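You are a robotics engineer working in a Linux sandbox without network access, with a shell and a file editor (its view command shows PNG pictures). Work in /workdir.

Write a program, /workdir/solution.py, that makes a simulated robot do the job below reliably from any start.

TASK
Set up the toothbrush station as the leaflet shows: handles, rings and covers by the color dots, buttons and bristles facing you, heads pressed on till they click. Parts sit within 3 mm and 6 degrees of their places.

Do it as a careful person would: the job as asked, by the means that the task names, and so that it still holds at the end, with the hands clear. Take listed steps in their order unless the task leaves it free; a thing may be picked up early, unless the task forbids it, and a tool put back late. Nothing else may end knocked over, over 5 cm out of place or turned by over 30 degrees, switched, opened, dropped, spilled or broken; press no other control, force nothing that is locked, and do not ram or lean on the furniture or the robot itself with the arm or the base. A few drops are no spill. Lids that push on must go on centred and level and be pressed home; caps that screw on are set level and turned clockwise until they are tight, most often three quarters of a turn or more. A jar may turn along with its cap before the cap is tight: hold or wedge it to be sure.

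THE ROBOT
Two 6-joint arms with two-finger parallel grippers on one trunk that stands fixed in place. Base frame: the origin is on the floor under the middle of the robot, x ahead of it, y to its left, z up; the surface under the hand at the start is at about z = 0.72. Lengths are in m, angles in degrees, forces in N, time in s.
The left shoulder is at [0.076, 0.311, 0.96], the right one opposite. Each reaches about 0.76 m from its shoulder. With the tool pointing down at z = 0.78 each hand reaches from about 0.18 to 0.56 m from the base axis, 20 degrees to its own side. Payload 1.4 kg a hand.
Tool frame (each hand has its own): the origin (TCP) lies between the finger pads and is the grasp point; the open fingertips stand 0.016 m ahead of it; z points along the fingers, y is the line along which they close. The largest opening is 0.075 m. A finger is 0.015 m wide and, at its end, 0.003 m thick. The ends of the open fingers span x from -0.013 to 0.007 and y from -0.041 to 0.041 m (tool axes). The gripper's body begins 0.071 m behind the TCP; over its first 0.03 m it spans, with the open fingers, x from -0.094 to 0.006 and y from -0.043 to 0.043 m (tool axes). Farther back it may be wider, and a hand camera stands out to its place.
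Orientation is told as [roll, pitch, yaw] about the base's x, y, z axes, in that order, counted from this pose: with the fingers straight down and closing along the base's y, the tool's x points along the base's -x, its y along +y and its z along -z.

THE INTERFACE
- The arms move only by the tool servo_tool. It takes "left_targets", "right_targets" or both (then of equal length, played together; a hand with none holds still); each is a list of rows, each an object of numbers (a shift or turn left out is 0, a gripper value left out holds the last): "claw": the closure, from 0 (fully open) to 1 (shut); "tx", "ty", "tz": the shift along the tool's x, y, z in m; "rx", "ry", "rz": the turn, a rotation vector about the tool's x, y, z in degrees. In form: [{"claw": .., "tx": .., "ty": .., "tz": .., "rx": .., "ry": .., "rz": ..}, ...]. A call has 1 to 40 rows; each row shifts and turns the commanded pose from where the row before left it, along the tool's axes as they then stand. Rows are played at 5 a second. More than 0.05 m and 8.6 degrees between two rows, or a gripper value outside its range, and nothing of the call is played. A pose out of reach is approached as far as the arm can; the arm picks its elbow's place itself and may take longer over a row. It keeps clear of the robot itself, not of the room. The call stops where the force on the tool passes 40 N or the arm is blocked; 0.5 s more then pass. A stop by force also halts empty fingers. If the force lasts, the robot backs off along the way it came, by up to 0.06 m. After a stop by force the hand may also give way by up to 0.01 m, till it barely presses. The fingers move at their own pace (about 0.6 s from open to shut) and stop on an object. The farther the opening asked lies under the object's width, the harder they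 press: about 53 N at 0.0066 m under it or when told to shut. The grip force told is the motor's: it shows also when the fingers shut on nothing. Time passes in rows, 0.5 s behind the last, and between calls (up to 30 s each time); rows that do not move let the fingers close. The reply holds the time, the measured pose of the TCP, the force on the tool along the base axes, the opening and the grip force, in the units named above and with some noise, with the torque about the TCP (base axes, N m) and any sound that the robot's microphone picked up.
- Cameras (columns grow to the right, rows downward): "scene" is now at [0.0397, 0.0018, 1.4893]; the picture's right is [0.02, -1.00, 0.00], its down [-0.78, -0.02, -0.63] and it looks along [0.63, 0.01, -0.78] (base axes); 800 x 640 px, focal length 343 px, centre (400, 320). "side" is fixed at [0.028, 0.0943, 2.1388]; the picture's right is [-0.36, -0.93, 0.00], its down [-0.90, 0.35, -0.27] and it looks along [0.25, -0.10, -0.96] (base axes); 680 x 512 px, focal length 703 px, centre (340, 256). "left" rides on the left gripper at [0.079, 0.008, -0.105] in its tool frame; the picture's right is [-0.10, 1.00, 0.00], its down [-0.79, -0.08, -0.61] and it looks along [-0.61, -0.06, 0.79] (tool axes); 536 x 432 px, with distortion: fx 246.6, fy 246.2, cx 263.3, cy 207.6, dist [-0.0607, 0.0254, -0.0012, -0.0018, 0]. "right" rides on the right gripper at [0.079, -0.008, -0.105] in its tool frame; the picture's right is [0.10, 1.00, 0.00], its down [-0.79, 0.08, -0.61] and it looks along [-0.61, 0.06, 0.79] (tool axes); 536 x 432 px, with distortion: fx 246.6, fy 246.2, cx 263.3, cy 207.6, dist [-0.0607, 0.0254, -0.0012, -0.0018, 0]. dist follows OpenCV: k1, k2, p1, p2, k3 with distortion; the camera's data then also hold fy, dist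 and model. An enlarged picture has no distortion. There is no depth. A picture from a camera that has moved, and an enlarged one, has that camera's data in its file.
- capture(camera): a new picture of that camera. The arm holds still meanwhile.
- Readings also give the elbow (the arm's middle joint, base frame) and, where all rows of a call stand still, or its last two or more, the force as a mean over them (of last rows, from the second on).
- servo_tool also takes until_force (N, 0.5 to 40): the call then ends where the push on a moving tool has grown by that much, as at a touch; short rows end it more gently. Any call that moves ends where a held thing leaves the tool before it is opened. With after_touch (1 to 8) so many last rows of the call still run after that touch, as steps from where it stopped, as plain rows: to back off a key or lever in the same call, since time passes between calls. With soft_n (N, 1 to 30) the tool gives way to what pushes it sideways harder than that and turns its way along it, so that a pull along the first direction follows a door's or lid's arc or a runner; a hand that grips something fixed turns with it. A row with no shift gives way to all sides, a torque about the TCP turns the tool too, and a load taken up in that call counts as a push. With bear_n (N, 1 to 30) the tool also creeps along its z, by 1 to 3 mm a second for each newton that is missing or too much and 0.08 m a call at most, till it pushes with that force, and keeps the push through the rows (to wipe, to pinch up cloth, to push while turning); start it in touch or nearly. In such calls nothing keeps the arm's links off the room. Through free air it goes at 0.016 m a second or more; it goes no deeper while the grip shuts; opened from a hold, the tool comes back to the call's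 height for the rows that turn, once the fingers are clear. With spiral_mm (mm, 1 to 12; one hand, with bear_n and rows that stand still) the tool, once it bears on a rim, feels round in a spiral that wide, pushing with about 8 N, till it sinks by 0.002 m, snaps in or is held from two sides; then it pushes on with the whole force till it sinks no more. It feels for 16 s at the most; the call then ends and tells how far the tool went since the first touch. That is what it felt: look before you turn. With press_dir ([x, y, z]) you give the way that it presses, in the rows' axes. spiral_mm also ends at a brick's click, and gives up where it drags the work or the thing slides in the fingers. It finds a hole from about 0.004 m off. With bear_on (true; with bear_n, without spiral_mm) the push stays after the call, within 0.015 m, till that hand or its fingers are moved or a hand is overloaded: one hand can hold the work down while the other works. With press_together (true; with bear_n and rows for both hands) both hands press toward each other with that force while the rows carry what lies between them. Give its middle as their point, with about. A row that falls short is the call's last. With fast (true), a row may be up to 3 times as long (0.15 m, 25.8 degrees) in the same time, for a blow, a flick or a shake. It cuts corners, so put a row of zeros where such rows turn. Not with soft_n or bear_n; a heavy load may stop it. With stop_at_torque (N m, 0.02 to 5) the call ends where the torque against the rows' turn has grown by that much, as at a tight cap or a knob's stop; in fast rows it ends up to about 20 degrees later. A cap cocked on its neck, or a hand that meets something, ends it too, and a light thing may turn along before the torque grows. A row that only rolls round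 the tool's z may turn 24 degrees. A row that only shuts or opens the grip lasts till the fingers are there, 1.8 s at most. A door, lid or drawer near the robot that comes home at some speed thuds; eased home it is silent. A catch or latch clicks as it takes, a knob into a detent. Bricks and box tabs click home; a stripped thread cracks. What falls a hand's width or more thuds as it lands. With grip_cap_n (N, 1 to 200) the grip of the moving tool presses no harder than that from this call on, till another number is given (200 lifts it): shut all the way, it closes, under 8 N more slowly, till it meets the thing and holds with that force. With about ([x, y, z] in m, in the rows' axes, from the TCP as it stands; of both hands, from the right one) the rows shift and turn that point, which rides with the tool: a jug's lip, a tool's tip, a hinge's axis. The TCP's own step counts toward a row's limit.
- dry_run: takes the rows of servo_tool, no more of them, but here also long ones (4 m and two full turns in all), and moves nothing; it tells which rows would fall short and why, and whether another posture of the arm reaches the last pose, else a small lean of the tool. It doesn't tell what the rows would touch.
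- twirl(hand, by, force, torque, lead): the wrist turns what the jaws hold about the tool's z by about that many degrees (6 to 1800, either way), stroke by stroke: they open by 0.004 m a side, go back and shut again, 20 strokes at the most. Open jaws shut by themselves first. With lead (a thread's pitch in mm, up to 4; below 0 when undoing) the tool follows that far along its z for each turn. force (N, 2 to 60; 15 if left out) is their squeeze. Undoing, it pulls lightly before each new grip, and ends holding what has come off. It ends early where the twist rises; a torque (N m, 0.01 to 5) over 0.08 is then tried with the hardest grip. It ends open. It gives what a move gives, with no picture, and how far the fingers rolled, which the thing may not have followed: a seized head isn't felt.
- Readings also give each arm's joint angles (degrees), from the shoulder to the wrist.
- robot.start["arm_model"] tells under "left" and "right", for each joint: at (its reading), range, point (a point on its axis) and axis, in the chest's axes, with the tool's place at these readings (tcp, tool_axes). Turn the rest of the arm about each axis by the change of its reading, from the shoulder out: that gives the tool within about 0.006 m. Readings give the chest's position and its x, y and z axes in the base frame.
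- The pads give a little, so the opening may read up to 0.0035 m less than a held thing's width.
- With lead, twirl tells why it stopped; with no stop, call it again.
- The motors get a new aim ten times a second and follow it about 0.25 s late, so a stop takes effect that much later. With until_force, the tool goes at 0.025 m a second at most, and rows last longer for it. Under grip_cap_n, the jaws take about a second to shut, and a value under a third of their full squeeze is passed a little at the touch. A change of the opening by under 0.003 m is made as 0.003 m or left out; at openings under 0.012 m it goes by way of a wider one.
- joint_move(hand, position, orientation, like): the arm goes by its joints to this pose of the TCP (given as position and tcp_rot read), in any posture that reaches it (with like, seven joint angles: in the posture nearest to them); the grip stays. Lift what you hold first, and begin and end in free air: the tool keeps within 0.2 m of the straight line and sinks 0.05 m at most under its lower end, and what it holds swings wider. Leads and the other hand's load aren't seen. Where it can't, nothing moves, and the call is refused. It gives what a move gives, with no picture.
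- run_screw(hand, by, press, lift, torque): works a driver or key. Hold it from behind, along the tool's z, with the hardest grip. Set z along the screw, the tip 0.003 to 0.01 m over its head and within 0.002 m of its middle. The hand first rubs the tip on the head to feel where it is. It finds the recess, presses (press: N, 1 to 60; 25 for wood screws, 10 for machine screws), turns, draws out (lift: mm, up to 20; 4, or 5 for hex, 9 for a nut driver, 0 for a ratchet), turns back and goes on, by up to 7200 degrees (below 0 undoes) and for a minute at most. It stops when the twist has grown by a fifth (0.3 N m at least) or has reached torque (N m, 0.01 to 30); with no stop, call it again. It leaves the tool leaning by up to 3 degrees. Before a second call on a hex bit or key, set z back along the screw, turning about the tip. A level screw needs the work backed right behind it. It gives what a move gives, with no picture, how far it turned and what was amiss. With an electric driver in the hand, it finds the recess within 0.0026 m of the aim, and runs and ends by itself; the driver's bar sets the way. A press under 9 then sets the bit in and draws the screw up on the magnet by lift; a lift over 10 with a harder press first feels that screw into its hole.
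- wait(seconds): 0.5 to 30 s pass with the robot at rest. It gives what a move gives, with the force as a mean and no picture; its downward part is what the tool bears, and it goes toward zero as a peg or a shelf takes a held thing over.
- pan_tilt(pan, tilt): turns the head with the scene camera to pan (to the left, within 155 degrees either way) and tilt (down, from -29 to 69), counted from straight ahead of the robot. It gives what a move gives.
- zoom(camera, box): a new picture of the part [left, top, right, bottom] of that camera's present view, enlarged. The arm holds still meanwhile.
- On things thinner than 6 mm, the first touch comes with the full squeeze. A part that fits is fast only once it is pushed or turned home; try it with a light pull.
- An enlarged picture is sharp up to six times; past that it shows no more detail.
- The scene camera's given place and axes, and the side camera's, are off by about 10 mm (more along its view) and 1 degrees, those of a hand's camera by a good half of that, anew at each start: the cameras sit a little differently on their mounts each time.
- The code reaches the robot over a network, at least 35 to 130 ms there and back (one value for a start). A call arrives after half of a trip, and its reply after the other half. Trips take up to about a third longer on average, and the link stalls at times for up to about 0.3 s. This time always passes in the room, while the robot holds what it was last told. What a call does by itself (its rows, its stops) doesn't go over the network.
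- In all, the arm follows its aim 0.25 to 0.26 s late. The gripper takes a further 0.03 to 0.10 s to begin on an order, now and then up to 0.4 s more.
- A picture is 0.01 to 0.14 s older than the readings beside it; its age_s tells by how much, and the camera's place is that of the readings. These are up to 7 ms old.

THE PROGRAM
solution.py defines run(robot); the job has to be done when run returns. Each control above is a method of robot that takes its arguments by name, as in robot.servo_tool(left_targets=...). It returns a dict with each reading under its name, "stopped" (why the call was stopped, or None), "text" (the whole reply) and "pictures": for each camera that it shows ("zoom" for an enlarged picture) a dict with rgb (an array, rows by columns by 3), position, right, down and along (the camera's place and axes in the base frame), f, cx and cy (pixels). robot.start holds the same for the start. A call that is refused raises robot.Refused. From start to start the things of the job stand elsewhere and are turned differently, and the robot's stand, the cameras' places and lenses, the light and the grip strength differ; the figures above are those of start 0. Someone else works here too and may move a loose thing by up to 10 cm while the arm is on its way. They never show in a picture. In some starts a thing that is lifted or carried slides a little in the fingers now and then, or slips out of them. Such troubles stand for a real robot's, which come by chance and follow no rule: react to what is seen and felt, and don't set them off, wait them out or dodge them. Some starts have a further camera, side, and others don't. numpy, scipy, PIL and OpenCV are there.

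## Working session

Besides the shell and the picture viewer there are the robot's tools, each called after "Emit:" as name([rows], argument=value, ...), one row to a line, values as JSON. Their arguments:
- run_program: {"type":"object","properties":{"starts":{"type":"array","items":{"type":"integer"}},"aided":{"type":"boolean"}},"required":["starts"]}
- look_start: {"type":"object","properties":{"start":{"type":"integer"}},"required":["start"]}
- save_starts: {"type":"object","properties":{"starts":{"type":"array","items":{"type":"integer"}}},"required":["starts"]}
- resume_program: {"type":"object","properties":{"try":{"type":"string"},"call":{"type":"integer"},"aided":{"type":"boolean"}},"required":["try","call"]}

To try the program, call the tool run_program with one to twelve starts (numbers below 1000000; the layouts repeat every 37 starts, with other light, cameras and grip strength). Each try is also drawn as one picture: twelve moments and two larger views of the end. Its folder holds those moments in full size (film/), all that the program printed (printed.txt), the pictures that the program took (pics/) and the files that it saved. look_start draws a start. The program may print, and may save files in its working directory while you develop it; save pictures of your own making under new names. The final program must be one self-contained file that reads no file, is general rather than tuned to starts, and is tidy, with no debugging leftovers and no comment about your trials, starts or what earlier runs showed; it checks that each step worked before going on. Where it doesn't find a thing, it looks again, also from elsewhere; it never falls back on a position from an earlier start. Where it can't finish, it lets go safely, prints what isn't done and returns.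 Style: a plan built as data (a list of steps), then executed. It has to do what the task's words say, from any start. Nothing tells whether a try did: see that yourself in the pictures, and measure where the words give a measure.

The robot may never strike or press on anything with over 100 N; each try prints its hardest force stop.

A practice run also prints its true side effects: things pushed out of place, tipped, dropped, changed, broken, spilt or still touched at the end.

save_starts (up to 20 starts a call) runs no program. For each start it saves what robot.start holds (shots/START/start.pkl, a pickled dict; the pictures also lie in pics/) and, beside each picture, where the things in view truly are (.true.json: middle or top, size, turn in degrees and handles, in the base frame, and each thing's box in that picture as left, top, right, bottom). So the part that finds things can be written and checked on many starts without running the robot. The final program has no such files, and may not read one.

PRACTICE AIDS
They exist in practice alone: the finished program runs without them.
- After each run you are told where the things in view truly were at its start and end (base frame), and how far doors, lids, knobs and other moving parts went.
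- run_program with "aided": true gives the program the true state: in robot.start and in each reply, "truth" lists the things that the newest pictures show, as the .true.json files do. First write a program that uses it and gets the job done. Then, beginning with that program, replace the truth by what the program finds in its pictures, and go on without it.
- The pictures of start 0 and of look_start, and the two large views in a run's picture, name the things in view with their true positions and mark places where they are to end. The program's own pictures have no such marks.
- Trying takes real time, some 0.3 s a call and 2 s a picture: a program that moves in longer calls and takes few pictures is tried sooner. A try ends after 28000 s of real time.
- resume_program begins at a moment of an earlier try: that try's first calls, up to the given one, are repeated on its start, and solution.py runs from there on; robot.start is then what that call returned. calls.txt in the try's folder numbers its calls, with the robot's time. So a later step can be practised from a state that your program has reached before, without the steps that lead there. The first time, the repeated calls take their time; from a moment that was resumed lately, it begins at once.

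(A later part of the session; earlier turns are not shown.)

```bash
cd /workdir && wc -l src/*.py && cat src/80_job.py
```

```text
   162 src/10_geometry.py
   106 src/20_pieces.py
    78 src/25_solids.py
   120 src/30_shapes.py
   105 src/32_kinds.py
    52 src/35_colour.py
   223 src/40_fitting.py
   100 src/45_seeking.py
   281 src/50_arm.py
    87 src/55_routes.py
   411 src/60_scene.py
   259 src/70_grasps.py
   513 src/80_job.py
   116 src/90_plan.py
  2613 total
# ---------------------------------------------------------------- actions

# Poses of the left hand as x, y, z, heading and pitch; the right hand's are mirrored.
STATION_VIEWS = ((-60, 90, 190, -25, 10), (-50, 20, 135, 5, 30), (-20, 130, 150, -55, 20))
SEARCH_VIEWS = ((-40, 300, 190, 10, 10), (110, 330, 200, 0, 25), (60, 460, 190, 45, 15), (90, 170, 240, -50, 20))
PARKED = (256, 480, 1010, 15, 15)
ASTRAY, MOST_ASKEW = 1.4, 4.2
SHUT = 4.0
LIKE_ENDS = ("cover", "floss")      # their two ends look alike from afar
# A head is lowered to where its snap begins; a cover keeps off the side of the bristles, where it would tip.
SEATING = {"head": shift(z=7), "cover": shift(0.6)}
AIM_OFFSETS = (0, 0, 1.5, -1.5, 3, -3, 4.5, -4.5)       # along the line of sight, in units of a part's play
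LAST_RESORT_DROP = 25.0
PRESSES = (3, 7, 10, 13, 16, 19, 22, 26, 30, 34)


def viewpoint(arm, x, y, z, heading, pitch):
    return shift(x, y * arm.side, z) @ aimed(heading * arm.side, pitch)


def within(*tolerances):
    """Weights for settling: the three shifts and the three turns may be off by so much."""
    return np.diag(1 / np.array(tolerances, float))


class Job:
    """The things that the arms can do to the parts.  Each raises Trouble if it doesn't work out."""

    def __init__(self, robot):
        self.scene = Scene(robot)
        self.random = np.random.default_rng(0)
        self.misses = 0

    # Moving.

    def travel(self, arm, tool, solids=None):
        """Go to a pose by a way that keeps clear of everything."""
        goal = arm.joints_for(tool)
        if joint_margin(goal) < 1:
            raise Trouble(f"the {arm.name} arm doesn't reach there")
        solids = solids or self.scene.obstacles(arm, [arm.held])
        gaps = partial(arm.gaps, solids=solids + self.scene.other(arm).solids(), load=arm.load())
        for wanted, rounds in ((28, 4), (18, 4), (10, 8), (5, 12)):
            path = find_route(arm, goal, gaps, wanted, rounds, self.random)
            if path is not None:
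                note("travel", arm, wanted, gaps(path).min())
                arm.follow(paced(path, gaps(path)), free=True)
                arm.relax(stopped=False)
                if abs(goal - arm.joints).max() > ASTRAY:
                    note("astray", goal - arm.joints)
                    arm.follow(np.linspace(arm.joints, goal, 5)[1:])
                return
        raise Trouble(f"the {arm.name} arm finds no clear way")

    @staticmethod
    def glide(arm, tool, speed=7.0):
        """Go to a pose in a straight line."""
        path = tool_line(arm, arm.tool.world(), tool)
        if joint_margin(path[1:]).min() < 0:
            raise Trouble(f"the {arm.name} arm can't go straight there")
        path[0] = arm.joints
        arm.follow(paced(path, np.full(len(path), FAR), speed))

    def withdraw(self, arm):
        """Take the hand out from among things, if that is where it is."""
        way_back, arm.way_back = arm.way_back, None
        if way_back is not None:
            self.glide(arm, way_back)

    def park(self, arm, solids=None):
        tool = self.scene.base @ viewpoint(arm, *PARKED)
        if norm((tool - arm.tool.world())[:3, 3]) > 40:
            self.travel(arm, tool, solids)

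    def park_both(self):
        for arm in self.scene.arms:
            self.park(arm)

    # Finding.

    def prepare(self):
        """Find the station and the parts, and learn where the hands and their cameras truly are."""
        scene = self.scene
        unknown = [box((0, 900), (-700, 700), (0, 860)), box((490, 900), (-400, 400), (0, 1020))]
        for arm in scene.arms:
            arm.relax()
            self.park(arm, [solid.moved(scene.base) for solid in unknown] + arm.trunk())
        if not scene.find_station():
            raise Trouble("the station doesn't show")
        scene.overview()
        if len(scene.seen()) < len(scene.parts):
            scene.overview(TABLE_HALVES)
        scene.stands = [Frame(shift(*part.local[:2, 3], MAT_Z), solids=[part.kind.stand])
                        for part in scene.seen() if part.kind.stand]
        note("parts", scene)
        for arm in scene.arms:
            found = 0
            for view in STATION_VIEWS:
                self.travel(arm, viewpoint(arm, *view))
                if not found:
                    scene.calibrate_camera(arm)
                found += scene.calibrate_arm(arm)
            self.park(arm)
            if not found:
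                raise Trouble(f"the {arm.name} camera doesn't show the station")

    def search(self, part):
        """Look for a part from the head, then with the hands' cameras from nearer by."""
        scene = self.scene
        self.park_both()
        for regions in (MAT_HALVES, TABLE_HALVES):
            scene.overview(regions)
            if part.state != "unseen":
                return
        for arm in scene.arms:
            for view in SEARCH_VIEWS:
                with suppress(Trouble):
                    self.travel(arm, viewpoint(arm, *view))
                    scene.survey([scene.picture(arm.name)], forget=False)
                if part.state != "unseen":
                    return
            self.park(arm)
        raise Trouble(f"{part} doesn't show anywhere")

    def examine(self, part):
        """Look at a part from near by, to see better how it lies."""
        arm, tool = choose_viewpoint(self.scene, part, self.random)
        self.park(self.scene.other(arm))
        self.travel(arm, tool)
        self.scene.reconsider(arm, part, keep=True)

    # Taking.

    def approach(self, part, grasp):
        """Bring the open hand in front of a part, and make sure of the part and of the room around it."""
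        scene, arm = self.scene, grasp.arm
        before = grasp.hold @ shift(z=-standoff(part, grasp.hold) - FIRST_LOOK)
        self.park(scene.other(arm))
        arm.grip(grasp.opening)
        expected = part.world()
        self.travel(arm, expected @ before)
        scene.overview([MAT_HALVES[int(expected[1, 3] < 0)]], forget=False)
        part.doubt((4, 4, 1 + part.touched + part.kind.peg / 2), 0.3)
        share = scene.look(arm, part.chain(), part.points(), 8, least=WELL_SHOWN)
        if not share:
            scene.get_bearings(arm, part)
            share = scene.look(arm, part.chain(), part.points(), 8)
        if share < WELL_SHOWN:
            scene.reconsider(arm, part, keep=share > 0.5)
        if part.state == "unseen":
            raise Trouble(f"{part} isn't where it was")
        if part.sort in LIKE_ENDS:
            scene.tell_ends(arm, part)
        if part.state == "loose" and part.sort != "head" and part.home.takes(part):
            part.settle_in()
            raise Trouble(f"{part} turns out to be in place already")
        if not part.kind.period or part.kind.period == 180:
            spin = heading_of(inverse(part.world()) @ expected)
            part.spin(spin - wrap(spin, part.kind.period) if part.kind.period else spin)
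        moved = to_twist(inverse(expected @ grasp.hold) @ part.world() @ grasp.hold)
        if norm(moved[:3]) > 12 or norm(moved[3:]) > 15:
            raise Trouble(f"{part} has moved")
        joints = arm.joints_for(np.array(taking(part.world() @ grasp.hold, standoff(part, grasp.hold))))
        room = arm.gaps(joints, scene.obstacles(arm, part.chain())).min()
        if room < (TIGHT / 2 if grasp.cost < 50 else 2 * TIGHTEST):
            raise Trouble(f"there is no room to take {part} this way")
        arm.settle(np.eye(4), part.world() @ before, within(2.5, 2, 6, 3, 3, 3), 2)

    def grab(self, part, grasp):
        """Close the hand on a part."""
        scene, arm = self.scene, grasp.arm
        part.missed.append(part.world() @ grasp.hold)
        self.approach(part, grasp)
        arm.way_back = arm.tool.world()
        self.glide(arm, part.world() @ grasp.hold)
        part.doubt((1, 1, 0.2), 0.2)
        hidden = arm.sight(arm.tool.world()[None], scene.obstacles(arm, part.chain()))[0] < 2
        if not scene.look(arm, [part], part.points(), 4) and not hidden:
            part.lose()
            raise Trouble(f"{part} isn't between the fingers")
        arm.settle(np.eye(4), part.world() @ grasp.hold, within(1.6, 1, 0.3 * part.kind.bites[0] - 0.1, 2.5, 2.5, 2.5))
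        arm.grip(0, grip_cap_n=part.kind.squeeze)
        arm.rest()
        note("gripped", part, arm.opening, arm.reply[arm.name + "_finger_force"])
        part.touched, self.misses = True, 0
        if arm.opening < SHUT:
            arm.grip(grasp.opening)
            part.lose()
            raise Trouble(f"the fingers shut on nothing instead of {part}")
        if arm.opening > grasp.opening - SPARE_OPENING + 1.5:
            arm.grip(grasp.opening)
            raise Trouble(f"the fingers shut on something wider than {part}")
        part.attach(arm.tool)
        part.state, part.missed, arm.held = "held", [], part
        centre, axis = Z * grasp.hold[2, 3], part.local[:3, 2]
        centred = shift(*apply(part.local, centre) * (1, 0, 1)) @ swing(axis, axis * (1, 0, 1))
        part.reset(centred @ pose(part.local[:3, :3]) @ shift(*-centre), 0, 0)
        self.loosen(arm, 0, (3, 0, 5))

    def pick(self, part, grasp):
        arm = grasp.arm
        self.grab(part, grasp)
        lifted = arm.way_back = shift(z=LIFT) @ arm.tool.world()
        self.withdraw(arm)
        if (lifted - arm.tool.world())[2, 3] > LIFT / 2:
            self.let_go(arm)
            raise Trouble(f"{part} doesn't come up")
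        self.watch(arm, part.points(), 1.5)

    @staticmethod
    def loosen(arm, shifts, turns):
        """Doubt how the part sits in the hand: across it, along the pads' closing, and along it.

        The tube's turn shows only at its crimp, which the hand hides; so that stays as it was taken.
        """
        part, across, along = arm.held, arm.tool.world()[:3, 1], arm.held.world()[:3, 2]
        axes = pose(np.c_[unit(np.cross(across, along)), across, along])
        turn_shows = part.kind.period > 0 and part.sort != "tube"
        part.doubt(shifts, np.multiply(turns, (1, 1, turn_shows)), axes, inverse(part.local)[:3, 3] * Z)

    def watch(self, arm, points, slip, place=None):
        """Look at the part in the hand, which may have slipped so far, and at the place it is over."""
        part, stack = arm.held, place.stack if place else ()
        part.flatten(part.local[1, :3])
        self.loosen(arm, np.multiply(slip, (1, 0.3, 1)), np.multiply(slip, (0.4, 2, 0.7)))
        for host in stack[:1]:
            host.doubt(0.1, (0.2, 0.2, 0.3))
        reach = 3 + 2 * slip
        if arm.opening < SHUT or not self.scene.look(arm, [part, *stack[:1]], points, reach, bool(place), stack[1:]):
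            raise Trouble(f"{part} doesn't show in the hand")

    # Putting.

    def hover(self, arm, place, turned):
        """Carry the part in the hand to above a place."""
        part = arm.held
        lifted = shift(z=part.kind.hover)
        self.travel(arm, lifted @ place.pose() @ turned @ inverse(part.local))
        mouth = apply(place.pose(), circle(25, part.kind.gate - 10))
        self.watch(arm, np.vstack([part.points(), mouth]), 2, place if place.manner == "home" else None)
        weights = within(1.5, 1.5, 9, 2, 2, 2 if part.kind.period else 99)
        arm.settle(part.local, lifted @ place.pose() @ turned, weights, 3)

    def line_up(self, arm, place, turned, gap=4.5):
        """Bring the part to where a turn of the shoulder alone takes it into the mouth of its place."""
        part, play = arm.held, arm.held.kind.play
        for attempt in range(6):
            gate = place.pose() @ turned @ shift(z=part.kind.gate)
            arc = arm.motions(part.local)[:3, 1]
            skew = arc[:2] / arc[2]
            goal = gate @ shift(*skew * gap, gap)
            weights = within(play, play, 3.5, 2, 2, 1.4 if part.kind.period else 99)
            weights[:2, 2] = -skew / play
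            errors = weights @ to_twist(inverse(goal) @ part.world())
            if attempt == 5:
                return norm(errors) < 3
            if not attempt or norm(errors) > 12:
                self.glide(arm, goal @ inverse(part.local), 5)
                arm.relax(stopped=False)
            if not arm.settle(part.local, goal, weights) and attempt and norm(errors) < 3:
                return True
            self.watch(arm, apply(gate, corners((-22, 22), (-22, 22), (-10, 28))), 0.2, place)

    def enter(self, arm, place, turned):
        """Lower the part a little, and see whether it goes into the mouth or stops on the rim."""
        part = arm.held
        gate = place.pose() @ turned @ shift(z=part.kind.gate)
        note("lined up", part, to_twist(inverse(gate) @ part.world()))
        for depth in (3, 5):
            arm.sink(part.local, gate[2, 3] - depth)
            self.watch(arm, apply(gate, corners((-22, 22), (-22, 22), (-10, 40))), 0.8, place)
            note("lowered", part, to_twist(inverse(gate) @ part.world()))
            sunk = gate[2, 3] - part.world()[2, 3]
            if not 1 < sunk < 2.2:
                break
        return sunk > 2.2 and self.seat(arm, place, turned)

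    def thread(self, arm, place, turned):
        """Lower a ring as far as the fingertips have room, and see whether it can drop over the collar."""
        ring, shoulder = arm.held, place.pose()[2, 3]
        gate = place.pose() @ turned @ shift(z=ring.kind.gate)
        note("lined up", ring, to_twist(inverse(gate) @ ring.world()))

        def room():
            return min(finger.points()[:, 2].min() for finger in arm.fingers) - shoulder
        arm.sink(ring.local, max(gate[2, 3] - 3, ring.world()[2, 3] - room() - 0.5))
        with suppress(Trouble):
            self.watch(arm, apply(gate, corners((-22, 22), (-22, 22), (-10, 40))), 0.8, place)
        note("lowered", ring, to_twist(inverse(gate) @ ring.world()), room())
        return gate[2, 3] - ring.world()[2, 3] > 0.5 or room() < 0.7

    @staticmethod
    def sighted(arm, gate):
        """The foot of the part in the hand, and the direction from there to the camera, in a gate's frame."""
        foot, eye = ((inverse(gate) @ frame.world())[:3, 3] for frame in (arm.held, arm.camera))
        return foot, unit(eye - foot)

    def allow_for_rim(self, arm, place, turned):
        """A part that rests on the rim but seems to be over it is misjudged along the line of sight: aim off."""
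        foot, sight = self.sighted(arm, place.pose() @ turned @ shift(z=arm.held.kind.gate))
        return turned @ shift(*sight * sight[2] / (sight[2] ** 2 + 0.05) * foot[2] * (0 < foot[2] < 4))

    def aim_off(self, arm, place, turned, offset):
        """A pose for another try: nearer to the camera or farther, where it judges worst, and a little aside."""
        toward = unit(self.sighted(arm, place.pose() @ turned)[1] * (1, 1, 0))
        aside = np.cross(Z, toward) * self.random.uniform(-0.7, 0.7) * bool(offset)
        return turned @ shift(*(offset * toward + aside) * arm.held.kind.play)

    def seat(self, arm, place, turned):
        """Take the part all the way down; False if it sticks on the way."""
        part = arm.held
        target = place.pose() @ SEATING.get(part.sort, np.eye(4)) @ turned
        with suppress(Trouble):
            self.glide(arm, shift(*(target - part.world())[:3, 3]) @ arm.tool.world(), 4)
            if part.sort == "cover":
                arm.settle(part.local, target, within(1, 1, 2, 3, 3, 99), 3)
        note("seated", part, to_twist(inverse(target) @ part.world()), arm.reply[arm.name + "_contact_force"])
        if part.world()[2, 3] - target[2, 3] > 7:
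            self.glide(arm, place.pose() @ turned @ shift(z=part.kind.gate + 8) @ inverse(part.local), 5)
            self.watch(arm, part.points(), 3, place)
            return False
        if part.sort == "head" and abs(heading_of(turned)) < 7 and can_press(inverse(part.local)):
            self.press(arm, arm.joints_for(target @ inverse(part.local)))
        return True

    def insert(self, arm, place, turned):
        """Set the part in the hand into its hole or onto its brush, and see how it sits."""
        part = arm.held
        self.hover(arm, place, turned)
        arm.way_back, arm.sounds = arm.tool.world(), []
        allowed, lower = turned, self.thread if part.sort == "ring" else self.enter
        for offset in AIM_OFFSETS:
            aim = self.aim_off(arm, place, allowed, offset)
            note("aim", part, offset, to_twist(inverse(turned) @ aim), self.sighted(arm, place.pose() @ turned)[1] * 10)
            if self.line_up(arm, place, aim):
                if lower(arm, place, aim):
                    break
                allowed = self.allow_for_rim(arm, place, turned)
                self.scene.steady()
        else:
            raise Trouble(f"{part} doesn't go in")
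        self.let_go(arm)
        self.inspect(arm, part, place)

    @staticmethod
    def press(arm, posture):
        """Push the part in the hand along its axis, harder and harder till it clicks."""
        for force in PRESSES:
            if any("snap" in sound for sound in arm.sounds):
                break
            arm.play(np.linspace(arm.commanded(), arm.pushing(posture, arm.held.local, force), 4)[1:])
            note("press", force, arm.reply[arm.name + "_contact_force"], arm.held.world()[:3, 3], arm.sounds[-1])
        arm.play(np.linspace(arm.commanded(), arm.neutral(arm.joints), 5)[1:])

    def lay_down(self, arm, place, turned):
        """Stand or lay the part in the hand on the table."""
        part, target = arm.held, place.pose() @ turned
        with suppress(Trouble):
            self.hover(arm, place, turned)
        self.travel(arm, shift(z=14) @ target @ inverse(part.local))
        with suppress(Trouble):
            self.glide(arm, shift(z=5) @ target @ inverse(part.local), 5)
            arm.sink(part.local, target[2, 3] - 2)
        self.let_go(arm)
        part.reluctance[arm.side] += DETOUR / 3
        part.reset(shift(*(part.local - target)[:2, 3]) @ target, (3, 3, 0.5), (0.7, 0.7, 3))
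        if not self.scene.look(arm, [part], part.points(), 8):
            part.lose()

    def let_go(self, arm):
        part = arm.held
        arm.rest()
        arm.grip(min(WIDEST, arm.opening + SPARE_OPENING - 3))
        arm.way_back = arm.tool.world() @ shift(z=-standoff(part, inverse(part.local)))
        part.flatten()
        part.attach(None)
        part.state, arm.held = "loose", None
        arm.rest()
        self.withdraw(arm)

    def inspect(self, arm, part, place):
        """See whether a part that was just let go sits as it should, and if so, count it as placed."""
        kind, clicked = part.kind, any("snap" in sound for sound in arm.sounds)
        part.attach(place.host())
        seated = place.local @ turn(Z, heading_of(inverse(place.local) @ part.local))
        part.reset(seated, (1, 1, 3), (1.5, 1.5, 4 * bool(kind.period)))
        for handle in place.stack[:1]:
            handle.settle_in()      # It stands up again if it was pushed aside.
        shown = self.scene.look(arm, [part, *place.stack[:1]], part.points(), 5, True, place.stack[1:])
        note("placed", part, to_twist(inverse(place.local) @ part.local))
        if clicked if part.sort == "head" else shown and place.takes(part):
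            part.settle_in()
            if part.sort == "head":
                part.attach(None)       # The handle may have turned under it, which shows only from the front.
        elif not shown:
            part.lose()
            raise Trouble(f"{part} doesn't show in its place")

    # Whole moves.

    def take(self, part, home, waiting=()):
        """Pick up a part, for its home or else for a spot aside; or first, what is in its way."""
        scene, places = self.scene, [home] if home else []
        grasp = choose_grasp(scene, part, places)
        if grasp.cost > DETOUR:
            places += spots_for(scene, part)
            grasp = choose_grasp(scene, part, places)
        blocker = find_blocker(scene, part, places, grasp, waiting) if len(waiting) < 2 else None
        note("grasp", part, grasp, blocker)
        if blocker:
            self.take(blocker, None, (*waiting, part))
        elif np.isfinite(grasp.cost):
            self.pick(part, grasp)
        else:
            self.examine(part)
            raise Trouble(f"there is no way to take {part} as it seems to lie")

    def put(self, arm, home=None):
        """Put the part in the hand in its home, or aside if it has none or doesn't get there.

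        If the hand can't reach down to the table as it holds the part, it lets go a little above it.
        """
        part, homes, spots = arm.held, [home] if home else [], spots_for(self.scene, arm.held)
        raised = [replace(spot, local=shift(z=LAST_RESORT_DROP) @ spot.local) for spot in spots]
        for places in filter(None, (spots + homes * (self.misses < 2), homes * (self.misses < 4), raised)):
            cost, place, turned = choose_put(self.scene, arm, places, home)
            note("put", part, cost, place.manner, place.pose()[:3, 3], heading_of(turned))
            if np.isfinite(cost):
                break
        else:
            raise Trouble(f"{part} can't be put anywhere as it is held")
        if place is home and place.stack and part.kind.period:
            turned = turned @ turn(Z, -np.clip(heading_of(place.pose()) / 2, -3, 3))
        self.misses += 1
        (self.insert if place.manner == "home" else self.lay_down)(arm, place, turned)

    def advance(self, part, home):
        """One move toward having a part in its home, or aside if none is given; True if that part was moved."""
        scene = self.scene
        if not scene.holder():
            if part.state == "unseen" or scene.overview():
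                self.search(part)
            self.take(part, home)
        arm = scene.holder()
        wanted = arm.held is part
        self.put(arm, home if wanted else None)
        return wanted

    def brush(self, handle):
        """A handle, and its head if that is on it."""
        return [part for part in self.scene.parts
                if part.colour == handle.colour and part.kind.period and part.state == "placed"]

    def askew(self, handle):
        """The worst heading in a brush, and the turn that makes that least."""
        headings = [heading_of(part.world()) for part in self.brush(handle)]
        return max(map(abs, headings)), -(max(headings) + min(headings)) / 2

    def straighten(self, handle):
        """Turn a handle in its hole, with all that is on it, till the brush faces the robot."""
        grasp, home = choose_grasp(self.scene, handle, [handle.home]), handle.home.local
        note("grasp", handle, grasp, None)
        if not np.isfinite(grasp.cost):
            raise Trouble(f"there is no way to turn {handle}")
        arm, heading = grasp.arm, heading_of(handle.local) + self.askew(handle)[1]
        try:
            self.grab(handle, grasp)
            self.glide(arm, handle.world() @ turn(Z, heading - heading_of(handle.world())) @ inverse(handle.local), 3)
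            arm.settle(handle.local, home @ turn(Z, heading), within(3, 3, 4, 3, 3, 1), 3)
        finally:
            if arm.held:
                self.let_go(arm)
            handle.settle_in(np.clip(heading_of(handle.local), -15, 15))

    def review(self, part):
        """See from the head whether a placed part sits as it should; if not, it is to be done again.

        A handle can't have left its hole, but it may have turned.  Returns whether all is well.
        """
        scene, before = self.scene, part.local
        if part.sort == "handle":
            part.doubt(0.3, (0.5, 0.5, 5))
        else:
            part.doubt((1.5, 1.5, 1), (4, 4, 5 * bool(part.kind.period)), about=Z * part.kind.height / 2)
        share, _ = fit([scene.picture("scene", part.points())], [part], [part], scene.bodies(), 5)[part]
        note("review", part, share * 100, to_twist(inverse(part.home.local) @ part.local))
        if part.sort == "handle":
            part.settle_in(heading_of(part.local if share > 0.4 else before))
            for head in self.brush(part)[1:]:
                head.attach(part)
            worst, cure = self.askew(part)
            note("askew", part, worst, cure)
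            return worst < MOST_ASKEW or abs(cure) < 1.5
        if share < 0.3:
            part.lose()
        elif not part.home.takes(part, 1.0):
            part.state = "loose"
        return part.state == "placed"

    def recover(self):
        """After trouble: notice if a part has left the hand, take the hands clear, and see where the station is."""
        for arm in self.scene.arms:
            with suppress(Trouble):
                if arm.held:
                    arm.rest()
                if arm.held and arm.opening < SHUT:
                    arm.held.lose()
                    arm.held = None
                self.withdraw(arm)
        self.scene.steady()
        self.scene.follow_station()
```

```bash
cd /workdir && cat src/90_plan.py && cat src/60_scene.py
```

```text
# ---------------------------------------------------------------- the plan

MOVES_PER_STEP, CHECK_ROUNDS, PASSES = 6, 3, 2
MISHAPS = (Trouble, ArithmeticError, LookupError, ValueError, cv2.error)


@contextmanager
def attempt(job, subject):
    """Whatever goes wrong inside is told, and the hands are taken clear."""
    try:
        yield
    except MISHAPS as trouble:
        print(f"Working on {subject}: {trouble}.")
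        note("trouble", trouble)
        job.recover()


@dataclass
class Move:
    """A step: bring a part to its home, or without one, set it aside."""

    part: Part
    home: Place = None

    def carry_out(self, job):
        part, home = self.part, self.home
        for _ in range(MOVES_PER_STEP):
            if part.state == "placed" or home and any(below.state != "placed" for below in home.stack):
                return
            with attempt(job, part):
                if job.advance(part, home) and home is None:
                    return


@dataclass
class Check:
    """A step: with the hands clear, look the parts over and put right those that need it."""

    parts: list

    def carry_out(self, job):
        for rounds_left in reversed(range(CHECK_ROUNDS + 1)):
            clear_away(job)
            amiss = []
            with attempt(job, "the check"):
                amiss = [part for part in self.parts if part.state == "placed" and not job.review(part)]
            if not amiss or not rounds_left:
                return
            for part in amiss:
                if part.state == "placed":
                    with attempt(job, part):
                        job.straighten(part)
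                Move(part, part.home).carry_out(job)


def clear_away(job):
    """Put down whatever is still held and take the hands clear."""
    for arm in job.scene.arms:
        for _ in range(3):
            with attempt(job, f"the {arm.name} hand"):
                if arm.held:
                    job.put(arm)
                job.park(arm)


def assign_homes(scene, parts):
    """Handles go by their dots, and the rest of each brush onto its handle; the others have their holes."""
    heads = sorted(parts["head"], key=lambda head: head.local[1, 3])
    for head, colour in zip(heads, sorted(scene.dots, key=scene.dots.get)):
        head.colour = colour
    stacks = dict.fromkeys(scene.dots, ())
    for part in (part for sort in BRUSH_ORDER for part in parts[sort]):
        stack = stacks[part.colour]
        at = (0, 0) if stack else (BRUSH_ROW, scene.dots[part.colour])
        part.home, stacks[part.colour] = Place(shift(*at, part.kind.seat), stack), (*stack, part)
    for part in (part for sort in FRONT_ORDER for part in parts[sort]):
        part.home = Place(shift(FRONT_ROW, FRONT_PLACES[part.sort], part.kind.seat))


def make_plan(scene):
    """The leaflet's steps in order; ahead of them, setting aside what the brushes would hem in."""
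    outer_first = sorted(scene.parts, key=lambda part: -abs(part.local[1, 3]))
    parts = {sort: [part for part in outer_first if part.sort == sort] for sort in KINDS}
    assign_homes(scene, parts)
    front = [part for sort in FRONT_ORDER for part in parts[sort]]
    for part in front:
        rate_sides(scene, part)

    def moves(some):
        """A move for each part, and a second turn for any that isn't in place when the others are."""
        return 2 * [Move(part, part.home) for part in some]

    return [*(Move(part) for part in front if would_be_hemmed_in(scene, part)),
            *moves(parts["handle"]), Check(parts["handle"]),
            *moves(parts["ring"]),
            *moves(parts["head"]), Check(parts["handle"]),
            *moves(parts["cover"]), Check(parts["handle"] + parts["cover"]),
            *moves(front), Check(parts["handle"] + parts["cover"] + front)]


def run(robot):
    job = Job(robot)
    try:
        job.prepare()
    except Trouble as trouble:
        print(f"Nothing is done: {trouble}.")
        return
    plan = make_plan(job.scene)
    for _ in range(PASSES):
        for step in plan:
            step.carry_out(job)
        missing = [part for part in job.scene.parts if part.state != "placed"]
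        if not missing:
            break
        plan = [step for step in plan[:-1] if isinstance(step, Move) and step.home] + plan[-1:]
    print(f"Not in place: {', '.join(map(str, missing))}." if missing else "The station is set up.")
# ---------------------------------------------------------------- what stands where

TABLE_HEIGHT = 720.0
HEAD_AIMS = ((0, 62), (0, 45), (25, 55), (-25, 55))
MAT = ((-100.5, 196), (-396, 396))
SUPPORTS = ((0.0, (-65, 65), (-130, 130)), (MAT_Z, (-104, 200), (-400, 400)), (TABLE_Z, (-999, 999), (-999, 999)))
MAT_HALVES = [corners((-130, 330), ys, (TABLE_Z, 20)) for ys in ((-25, 480), (-480, 25))]
TABLE_HALVES = [corners((-170, 560), ys, (TABLE_Z, 20)) for ys in ((-30, 620), (-620, 30))]
HEADINGS = turn(Z, np.arange(0, 360, 15))
RESTS = {"upright": HEADINGS[:12:2], "lying": HEADINGS @ turn(Y, 90),
         "leaning": HEADINGS @ turn(Y, 45), "upside down": HEADINGS[:12:2] @ turn(X, 180)}
# For each way to rest: the doubt of height, tilt and heading, and how much less likely it is.
REST_DOUBTS = {"upright": (1, 0.7, 0, 0), "lying": (1, 3, 8, 0.11),
               "leaning": (5, 12, 12, 0.15), "upside down": (1, 0.7, 0, 0.12)}
LEAFLET_LEAN = turn(Y, 29)
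BARELY_SHOWN, WELL_SHOWN = 0.38, 0.68


def fixtures():
    """The table with its basket, the mat, the station and the leaflet (origin at its foot)."""
    basket = (101, 388), (-603, -420), (TABLE_Z, 24)
    table = Frame(pieces=[block("wood", (-162, 578), (-600, 600), (-70, TABLE_Z), edges=False),
                          block("paper", *basket, edges=False)],
                  solids=[box((-165, 600), (-620, 620), (-120, TABLE_Z), slack=4), box(*basket)])
    mat = Frame(pieces=[block("mat", *MAT, (MAT_Z - 0.1, MAT_Z))],
                solids=[box(*SUPPORTS[1][1:], (-60, MAT_Z), slack=4)])
    station = Frame(pieces=station_pieces(), solids=[box(*SUPPORTS[0][1:], (-60, 0), slack=3)])
    sheet = corners((0, 0.1), (-211, 211), (0, 307))
    leaflet = Frame(shift(230, 0, TABLE_Z), pieces=[Piece("paper", apply(LEAFLET_LEAN, sheet))],
                    solids=[box((-1, 60), (-214, 214), (0, 310)).moved(LEAFLET_LEAN)])
    return table, mat, station, leaflet


class Scene:
    """The robot's picture of the table, and the ways to keep it true."""

    def __init__(self, robot):
        self.robot = robot
        self.arms = [Arm(robot, name) for name in SIDES]
        self.table, self.mat, self.station, self.leaflet = self.fixtures = fixtures()
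        self.stands = []
        self.parts = [Part(sort, colour) for sort in KINDS for colour in
                      (BRUSH_COLOURS if sort in ("handle", "ring", "cover") else [None] * (4 if sort == "head" else 1))]
        self.head, self.dots = Frame(), {}
        self.lenses = {arm.name: arm.lens for arm in self.arms}
        self.cameras = {"scene": self.head} | {arm.name: arm.camera for arm in self.arms}
        self.gains = dict.fromkeys(self.cameras, np.ones(3, np.float32))
        self.stand_at(shift(-350, 0, TABLE_Z - TABLE_HEIGHT))

    def stand_at(self, base):
        self.base = base
        for arm in self.arms:
            arm.base = base
            arm.refresh()

    def seen(self):
        return [part for part in self.parts if part.state != "unseen"]

    def bodies(self):
        """Everything that shows in pictures."""
        limbs = [limb for arm in self.arms for limb in arm.links + arm.fingers if limb.pieces]
        return [*self.fixtures, *self.seen(), *limbs]

    def obstacles(self, arm, but=()):
        things = [thing for thing in (*self.fixtures, *self.stands, *self.seen()) if thing not in but]
        return [solid for thing in things for solid in thing.placed_solids()] + arm.trunk()

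    def other(self, arm):
        return next(other for other in self.arms if other is not arm)

    def holder(self):
        return next((arm for arm in self.arms if arm.held), None)

    def view_of(self, camera, picture):
        return View(balanced(picture["rgb"], self.gains[camera]), picture["f"],
                    (picture["cx"] - 0.5, picture["cy"] - 0.5), self.cameras[camera])

    def picture(self, camera, points=None, margin=12.0):
        """A picture that holds the points, as much enlarged as they allow; all the view without."""
        lens = self.lenses[camera]
        size = np.array(lens["rgb"].shape[1::-1], float)
        middle, half = size / 2, size / 2
        if points is not None:
            local = apply(inverse(self.cameras[camera].world()), points)
            depth = np.maximum(local[:, 2:], 20)
            pixels = lens["f"] * local[:, :2] / depth + (lens["cx"], lens["cy"])
            spare = margin * lens["f"] / np.median(depth)
            low, high = np.clip(pixels.min(0) - spare, 0, size), np.clip(pixels.max(0) + spare, 0, size)
            half = half * np.clip(max((high - low) / size), 1 / 6, 1)
            middle = np.clip((low + high) / 2, half, size - half)
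        reply = self.robot.zoom(camera=camera, box=np.r_[middle - half, middle + half].tolist())
        return self.view_of(camera, reply["pictures"]["zoom"])

    def balance(self, camera, view):
        """Correct a camera's colour cast by the mat: the greenest of what shows where the mat is thought to be."""
        evidence = Evidence(view, self.bodies())
        shown = evidence.view.image[evidence.known == COLOURS.index("mat")] + 1
        if len(shown) < 300:
            return
        greenness = shown[:, 1] / shown[:, 0]
        tint = np.median(shown[greenness > np.percentile(greenness, 85) - 0.12], 0)
        if tint[1] > 0.95 * tint[0]:
            gains = self.gains[camera] * MAT_TINT / tint
            gains = np.clip(gains / gains.mean(), 0.75, 1.33).astype(np.float32)
            self.gains[camera], view.image = gains, balanced(view.image, gains / self.gains[camera])

    @staticmethod
    def slide(body, evidence, reach):
        """Slide a body along its level to where its colours show best; returns the area that agrees."""
        anchor = body.local[:3, 3]
        offset, score, _ = evidence.match(body, reach)
        body.local = pose(body.local[:3, :3], evidence.view.on_level(evidence.view.project(anchor) + offset, anchor[2]))
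        return score

    def find_station(self):
        """Find the station with the head's camera and make it the origin; False if it doesn't show."""
        for pan, tilt in HEAD_AIMS:
            self.robot.pan_tilt(pan=pan, tilt=tilt)
            self.robot.wait(seconds=0.5)
            self.lenses["scene"] = self.robot.capture(camera="scene")["pictures"]["scene"]
            told = camera_pose(self.lenses["scene"])
            self.head.local, self.gains["scene"] = self.base @ told, np.ones(3, np.float32)
            view = self.picture("scene")
            self.balance("scene", view)
            evidence, guesses = Evidence(view, []), []
            for yaw in range(-30, 31, 6):
                guess = Frame(turn(Z, yaw), pieces=self.station.pieces + self.mat.pieces)
                self.slide(guess, evidence, 300)
                guesses.append((self.slide(guess, evidence, 40), guess.local))
            self.head.reset(inverse(max(guesses, key=lambda guess: guess[0])[1]) @ self.head.local, 10, 1)
            self.head.doubt(10, (0, 0, 3), about=apply(inverse(self.head.local), np.zeros(3)))
            self.balance("scene", view)
            marks = [self.station, self.mat]
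            fit([view], marks, [self.head], marks, 30)
            self.head.doubt(3, 0.3)
            views = [view, self.picture("scene", self.station.points())]
            if fit(views, marks, [self.head], marks, 5)[self.station][0] > 0.45:
                found = self.head.local @ inverse(told)
                level = turn(Z, heading_of(found))
                self.stand_at(shift(*self.head.local[:3, 3] - apply(level, told[:3, 3])) @ level)
                self.read_dots(views[1])
                self.find_leaflet(view)
                return True
        return False

    def read_dots(self, view):
        spots = view.project(np.array([apply(shift(DOT_ROW, y), circle(3, 0, 12)) for y in BRUSH_PLACES]))
        colours = np.median(view.sample(spots), 1)[:, None]
        hues = cv2.cvtColor(colours, cv2.COLOR_RGB2HSV)[..., 0]
        places, choices = linear_sum_assignment(abs(wrap(hues - COLOUR_TABLE[:len(BRUSH_COLOURS), 0])))
        self.dots = {BRUSH_COLOURS[choice]: BRUSH_PLACES[place] for place, choice in zip(places, choices)}

    def find_leaflet(self, view):
        evidence = Evidence(view, [self.table, self.mat, self.station])
        for reach in (120, 30):
            self.slide(self.leaflet, evidence, reach)
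        self.leaflet.doubt((15, 15, 1), (0.2, 2, 3))
        fit([view], [self.leaflet], [self.leaflet], self.fixtures, 25)

    def lay(self, part, orientation, view, pixel):
        """Put a part, turned so, on whatever lies behind a pixel, with its middle on that pixel."""
        centred = orientation @ shift(z=-part.kind.height / 2)
        part.local = centred
        above = -part.points()[:, 2].min() + part.kind.peg * (not part.touched)
        for level, xs, ys in SUPPORTS:
            middle = view.on_level(pixel, level + above)
            if xs[0] < middle[0] < xs[1] and ys[0] < middle[1] < ys[1]:
                break
        part.local = shift(*middle) @ centred

    def best_rest(self, part, evidence, pixel, orientations, reach):
        """Lay a part near a pixel in that of the orientations which its colours speak for most."""
        guesses = []
        for orientation in orientations:
            self.lay(part, orientation, evidence.view, pixel)
            offset, score, _ = evidence.match(part, reach)
            guesses.append((score, pixel + offset, orientation))
        score, pixel, orientation = max(guesses, key=lambda guess: guess[0])
        self.lay(part, orientation, evidence.view, pixel)
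        return score, pixel, orientation

    def merit(self, part, views, evidence, most=0.0):
        """Fit a part from where it is guessed to be, and rate the outcome by its outline and its colours."""
        doubt, fits = part.covariance, []
        for _, same in groupby(views, lambda view: view.frame):
            part.covariance = doubt
            fits.append(fit(list(same), [part], [part], self.bodies() + [part], 6)[part])
        shares, lengths = np.transpose(fits)
        share, length = np.average(shares, weights=lengths), lengths.sum()
        _, score, area = evidence.match(part)
        framed = evidence.view.contains(evidence.view.project(part.points())).mean()
        note(part, share, length, score / max(area, 40), most)
        return share * min(1, length / 40) * np.clip(score / max(most, 0.6 * area, 1), 0, 1) * (0.5 + 0.5 * framed)

    def explain(self, part, views, evidence, seed):
        """How well the part explains a patch of colour, and its likeliest pose there with its doubt."""
        kind, found = part.kind, [(0, None, None)]
        rolls = turn(Z, np.arange(0, kind.period or 1, 15))
        guesses = {rest: self.best_rest(part, evidence, seed, RESTS[rest], 8 + kind.height / 2) for rest in kind.rests}
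        most = max(score for score, *_ in guesses.values())
        for rest, (score, pixel, orientation) in guesses.items():
            if score < max(40, 0.4 * most):
                continue
            self.best_rest(part, evidence, pixel, orientation @ rolls, 8)
            height, tilt, heading, rarity = REST_DOUBTS[rest]
            part.reset(part.local, (3, 3, height), (tilt, tilt, heading), about=Z * kind.height / 2)
            part.doubt(0, (0, 0, 10 * bool(kind.period)), axes=part.local)
            found.append((self.merit(part, views, evidence, most) - rarity, part.local, part.covariance))
        return max(found, key=lambda guess: guess[0])

    def explain_at_home(self, part, views, evidence):
        """The same for a part that may be in or on its home, turned in any way."""
        found = []
        for heading, height in product(np.arange(0, part.kind.period or 1, 30), (0, 8)):
            guess = part.home.pose() @ turn(Z, heading) @ shift(z=height)
            part.reset(guess, (1.5, 1.5, 4), (4, 4, 15 * bool(part.kind.period)))
            found.append((self.merit(part, views, evidence), part.local, part.covariance))
        return max(found, key=lambda guess: guess[0])

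    def find(self, alike, views, evidences):
        """Look for unseen parts that look alike, wherever their colours show."""
        found, handled = [], [part for part in alike if part.touched and part.home]
        for evidence in evidences:
            found += [(*self.explain_at_home(part, views, evidence), part) for part in handled]
            for seed in evidence.seeds(alike[0], 2 + 2 * len(alike)):
                found.append((*self.explain(alike[0], views, evidence, seed), None))
                if len(alike) == 1 and found[-1][0] > 0.7:
                    break
        taken = []
        for merit, local, covariance, owner in sorted(found, key=lambda guess: -guess[0]):
            part = owner or next((part for part in alike if part not in taken), None)
            if merit < 0.35 or part is None:
                break
            middle = apply(local, Z * part.kind.height / 2)
            if part not in taken and all(norm(other.middle() - middle) > 20 for other in taken):
                part.local, part.covariance, part.state = local, covariance, "loose"
                part.attach(owner and owner.home.host())
                taken.append(part)
                for evidence in evidences:
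                    evidence.include(part)

    def is_gone(self, part, views):
        """Whether the head's views show that a part is no longer there.  If it has only shifted, it is followed."""
        views = [view for view in views
                 if view.frame is self.head and view.contains(view.project(part.points()), 8).all()]
        outlines = [Outline(view, part, self.bodies()) for view in views]
        outlines = [outline for outline in outlines if len(outline.points) >= 8]
        for outline in outlines:
            outline.search(3)
        share, length = support(outlines, 2.0)
        if length < 40 or share > 0.5:
            return False
        shifted = Frame(part.world(), pieces=part.pieces)
        shifted.doubt((6, 6, 0.5), 0.5)
        others = [body for body in self.bodies() if body is not part]
        if fit(views, [shifted], [shifted], others + [shifted], 10)[shifted][0] < 0.55:
            return True
        if norm((shifted.local - part.world())[:3, 3]) > 8:
            part.attach(None)
            part.local, part.covariance = shifted.local, shifted.covariance
        return False

    def survey(self, views, forget=True):
        """Look for the unseen parts and for loose ones that the views show to be gone.

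        Returns those that were gone and don't show elsewhere; unless forgotten, they stay as they were.
        """
        gone = {part: (part.parent, part.local, part.covariance) for part in self.parts
                if part.state == "loose" and self.is_gone(part, views)}
        for part in gone:
            part.lose()
        missing = [part for part in self.parts if part.state == "unseen"]
        if missing:
            evidences = [Evidence(view, self.bodies()) for view in views]
            for _, alike in groupby(missing, lambda part: (part.sort, part.sort == "head" or part.colour)):
                self.find(list(alike), views, evidences)
        note("survey", self, views, gone, missing)
        lost = [part for part in gone if part.state == "unseen"]
        if not forget:
            for part in lost:
                part.parent, part.local, part.covariance = gone[part]
                part.state = "loose"
        return lost

    def overview(self, regions=MAT_HALVES, forget=True):
        return self.survey([self.picture("scene", region, 0) for region in regions], forget)

    def look(self, arm, parts, points, reach, overhead=False, marks=(), least=BARELY_SHOWN):
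        """Correct where the hand and the parts are by new pictures.

        Returns the share of the first part's outline that they bear out; 0 if they don't match.
        """
        views = [self.picture(camera, points) for camera in [arm.name] + ["scene"] * overhead]
        free, targets, bodies = [arm.tool, *parts], [self.station, *parts, *marks], self.bodies()
        before = [(frame.local, frame.covariance) for frame in free]
        note("looking", self, arm, views, parts, marks, reach)
        outcomes = [(0.0, before)]
        for widening in (1, 3):
            for frame, (local, covariance) in zip(free, before):
                frame.local, frame.covariance = local, covariance * widening ** 2
            shares = fit(views, targets, free, bodies, reach * widening)
            note("look", views, targets, bodies, shares, free, before)
            (share, length), (station_share, station_length) = shares[parts[0]], shares[self.station]
            station_agrees = station_share > 0.42 or station_length < 60
            if share > max(least, outcomes[-1][0] + 0.1) and length > 15 and station_agrees:
                outcomes.append((share, [(frame.local, frame.covariance) for frame in free]))
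            if outcomes[-1][0] > WELL_SHOWN:
                break
        share, after = outcomes[-1]
        for frame, (local, covariance) in zip(free, after):
            frame.local, frame.covariance = local, covariance
        if share:
            arm.learn()
        return share

    def reconsider(self, arm, part, keep):
        """Seek a part anew, from the head and from a hand.  If it isn't found it is unseen, or else kept as it was."""
        before = part.parent, part.local, part.covariance
        views = [self.picture(camera, part.middle() + corners(*[(-110, 110)] * 3)) for camera in ("scene", arm.name)]
        part.lose()
        self.survey(views, forget=False)
        if part.state == "unseen" and keep:
            (part.parent, part.local, part.covariance), part.state = before, "loose"

    def tell_ends(self, arm, part):
        """Turn the model of a part end for end if its outline in the hand's view fits clearly better so."""
        view, others = self.picture(arm.name, part.points()), [body for body in self.bodies() if body is not part]
        shell = [piece for piece in part.pieces if piece.colour != "hole"]
        kept, turned = (Frame(part.world() @ way, pieces=shell)
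                        for way in (np.eye(4), shift(z=part.kind.height) @ turn(X, 180)))
        fits = []
        for way in (kept, turned):
            way.doubt(1.5, 2, about=Z * part.kind.height / 2)
            fits.append(fit([view], [way], [way], others + [way], 3)[way])
        (share, length), (turned_share, _) = fits
        note("ends", part, share * 100, turned_share * 100, length)
        if length > 80 and turned_share > share + 0.05:
            part.attach(None)
            part.local, part.covariance = turned.local, turned.covariance

    def steady(self):
        """Handles that were pushed aside stand up again in their holes once they are left alone."""
        for part in self.parts:
            if part.sort == "handle" and part.state == "placed" and angle_between(part.local[:3, 2], Z) > 0.7:
                part.settle_in()

    def calibrate_camera(self, arm):
        """Find how the hand's camera sits on its mount, from pictures of the fingers."""
        shots = []
        for opening in (25, 60):
            arm.grip(opening)
            arm.rest()
            tips = apply(arm.tool.world(), corners((-30, 10), (-45, 45), (-30, 20)))
            fingers = [Frame(finger.local, arm.tool, finger.pieces) for finger in arm.fingers]
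            shots.append((self.picture(arm.name, tips), fingers))
        for reach, doubt in ((14, (7, 0.7)), (3, (3, 0.5))):
            arm.camera.reset(arm.camera.local, *doubt)
            shares = [fit([view], fingers, [arm.camera], fingers + [arm.tool], reach) for view, fingers in shots]
        note("camera", arm, shares)
        if min(share for found in shares for share, _ in found.values()) < 0.35:
            raise Trouble(f"the {arm.name} camera doesn't show its fingers")

    def locate(self, arm, view, marks):
        """Find where a hand is from a wide view of known things; False if the first of them doesn't match."""
        marks = [*marks, self.mat]
        arm.tool.doubt(3, 0.3)
        prior = arm.tool.covariance
        Evidence(view, [arm.tool, *arm.fingers]).align(arm.tool, marks)
        for reach in (12, 4):
            arm.tool.covariance = prior
            shares = fit([view], marks, [arm.tool], self.bodies(), reach)
        note("look", [view], marks, self.bodies(), shares, [arm.tool], [(arm.tool_at(arm.joints), prior)])
        if shares[marks[0]][0] < 0.6:
            arm.refresh()
            return False
        arm.tool.doubt(*(0.3, 0.05) if marks[0] is self.station else (1, 0.3))
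        arm.learn()
        return True

    def calibrate_arm(self, arm):
        """Find where the hand is, and its camera's colour cast, from a picture of the station."""
        view = self.picture(arm.name, self.station.points(), 70)
        self.balance(arm.name, view)
        found = self.locate(arm, view, [self.station])
        if found:
            self.balance(arm.name, view)
        return found

    def get_bearings(self, arm, part):
        """Find a hand that may be well off by a part and all that lies about it."""
        others, trusted = [other for other in self.seen() if other is not part], arm.covariance.copy()
        arm.distrust()
        if not self.locate(arm, self.picture(arm.name, part.points(), 70), [part, self.station, *others]):
            arm.covariance = trusted
            arm.refresh()

    def follow_station(self):
        """Make the station the origin again if it has been pushed, with the mat and all that is on it."""
        marks = [Frame(pieces=self.station.pieces), Frame(pieces=self.mat.pieces)]
        pushed = marks[1].parent = marks[0]
        pushed.doubt((25, 25, 0), (0, 0, 3))
        bodies = [body for body in self.bodies() if body not in (self.station, self.mat)] + marks
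        share, length = fit([self.picture("scene", self.station.points(), 120)], marks, [pushed], bodies, 30)[pushed]
        note("station", share * 100, length, to_twist(pushed.local))
        if share > 0.6 and length > 400 and abs(pushed.points() - self.station.points()).max() > 3:
            back = inverse(pushed.local)
            for frame in (self.head, self.table, self.leaflet):
                frame.local = back @ frame.local
            self.stand_at(back @ self.base)
```

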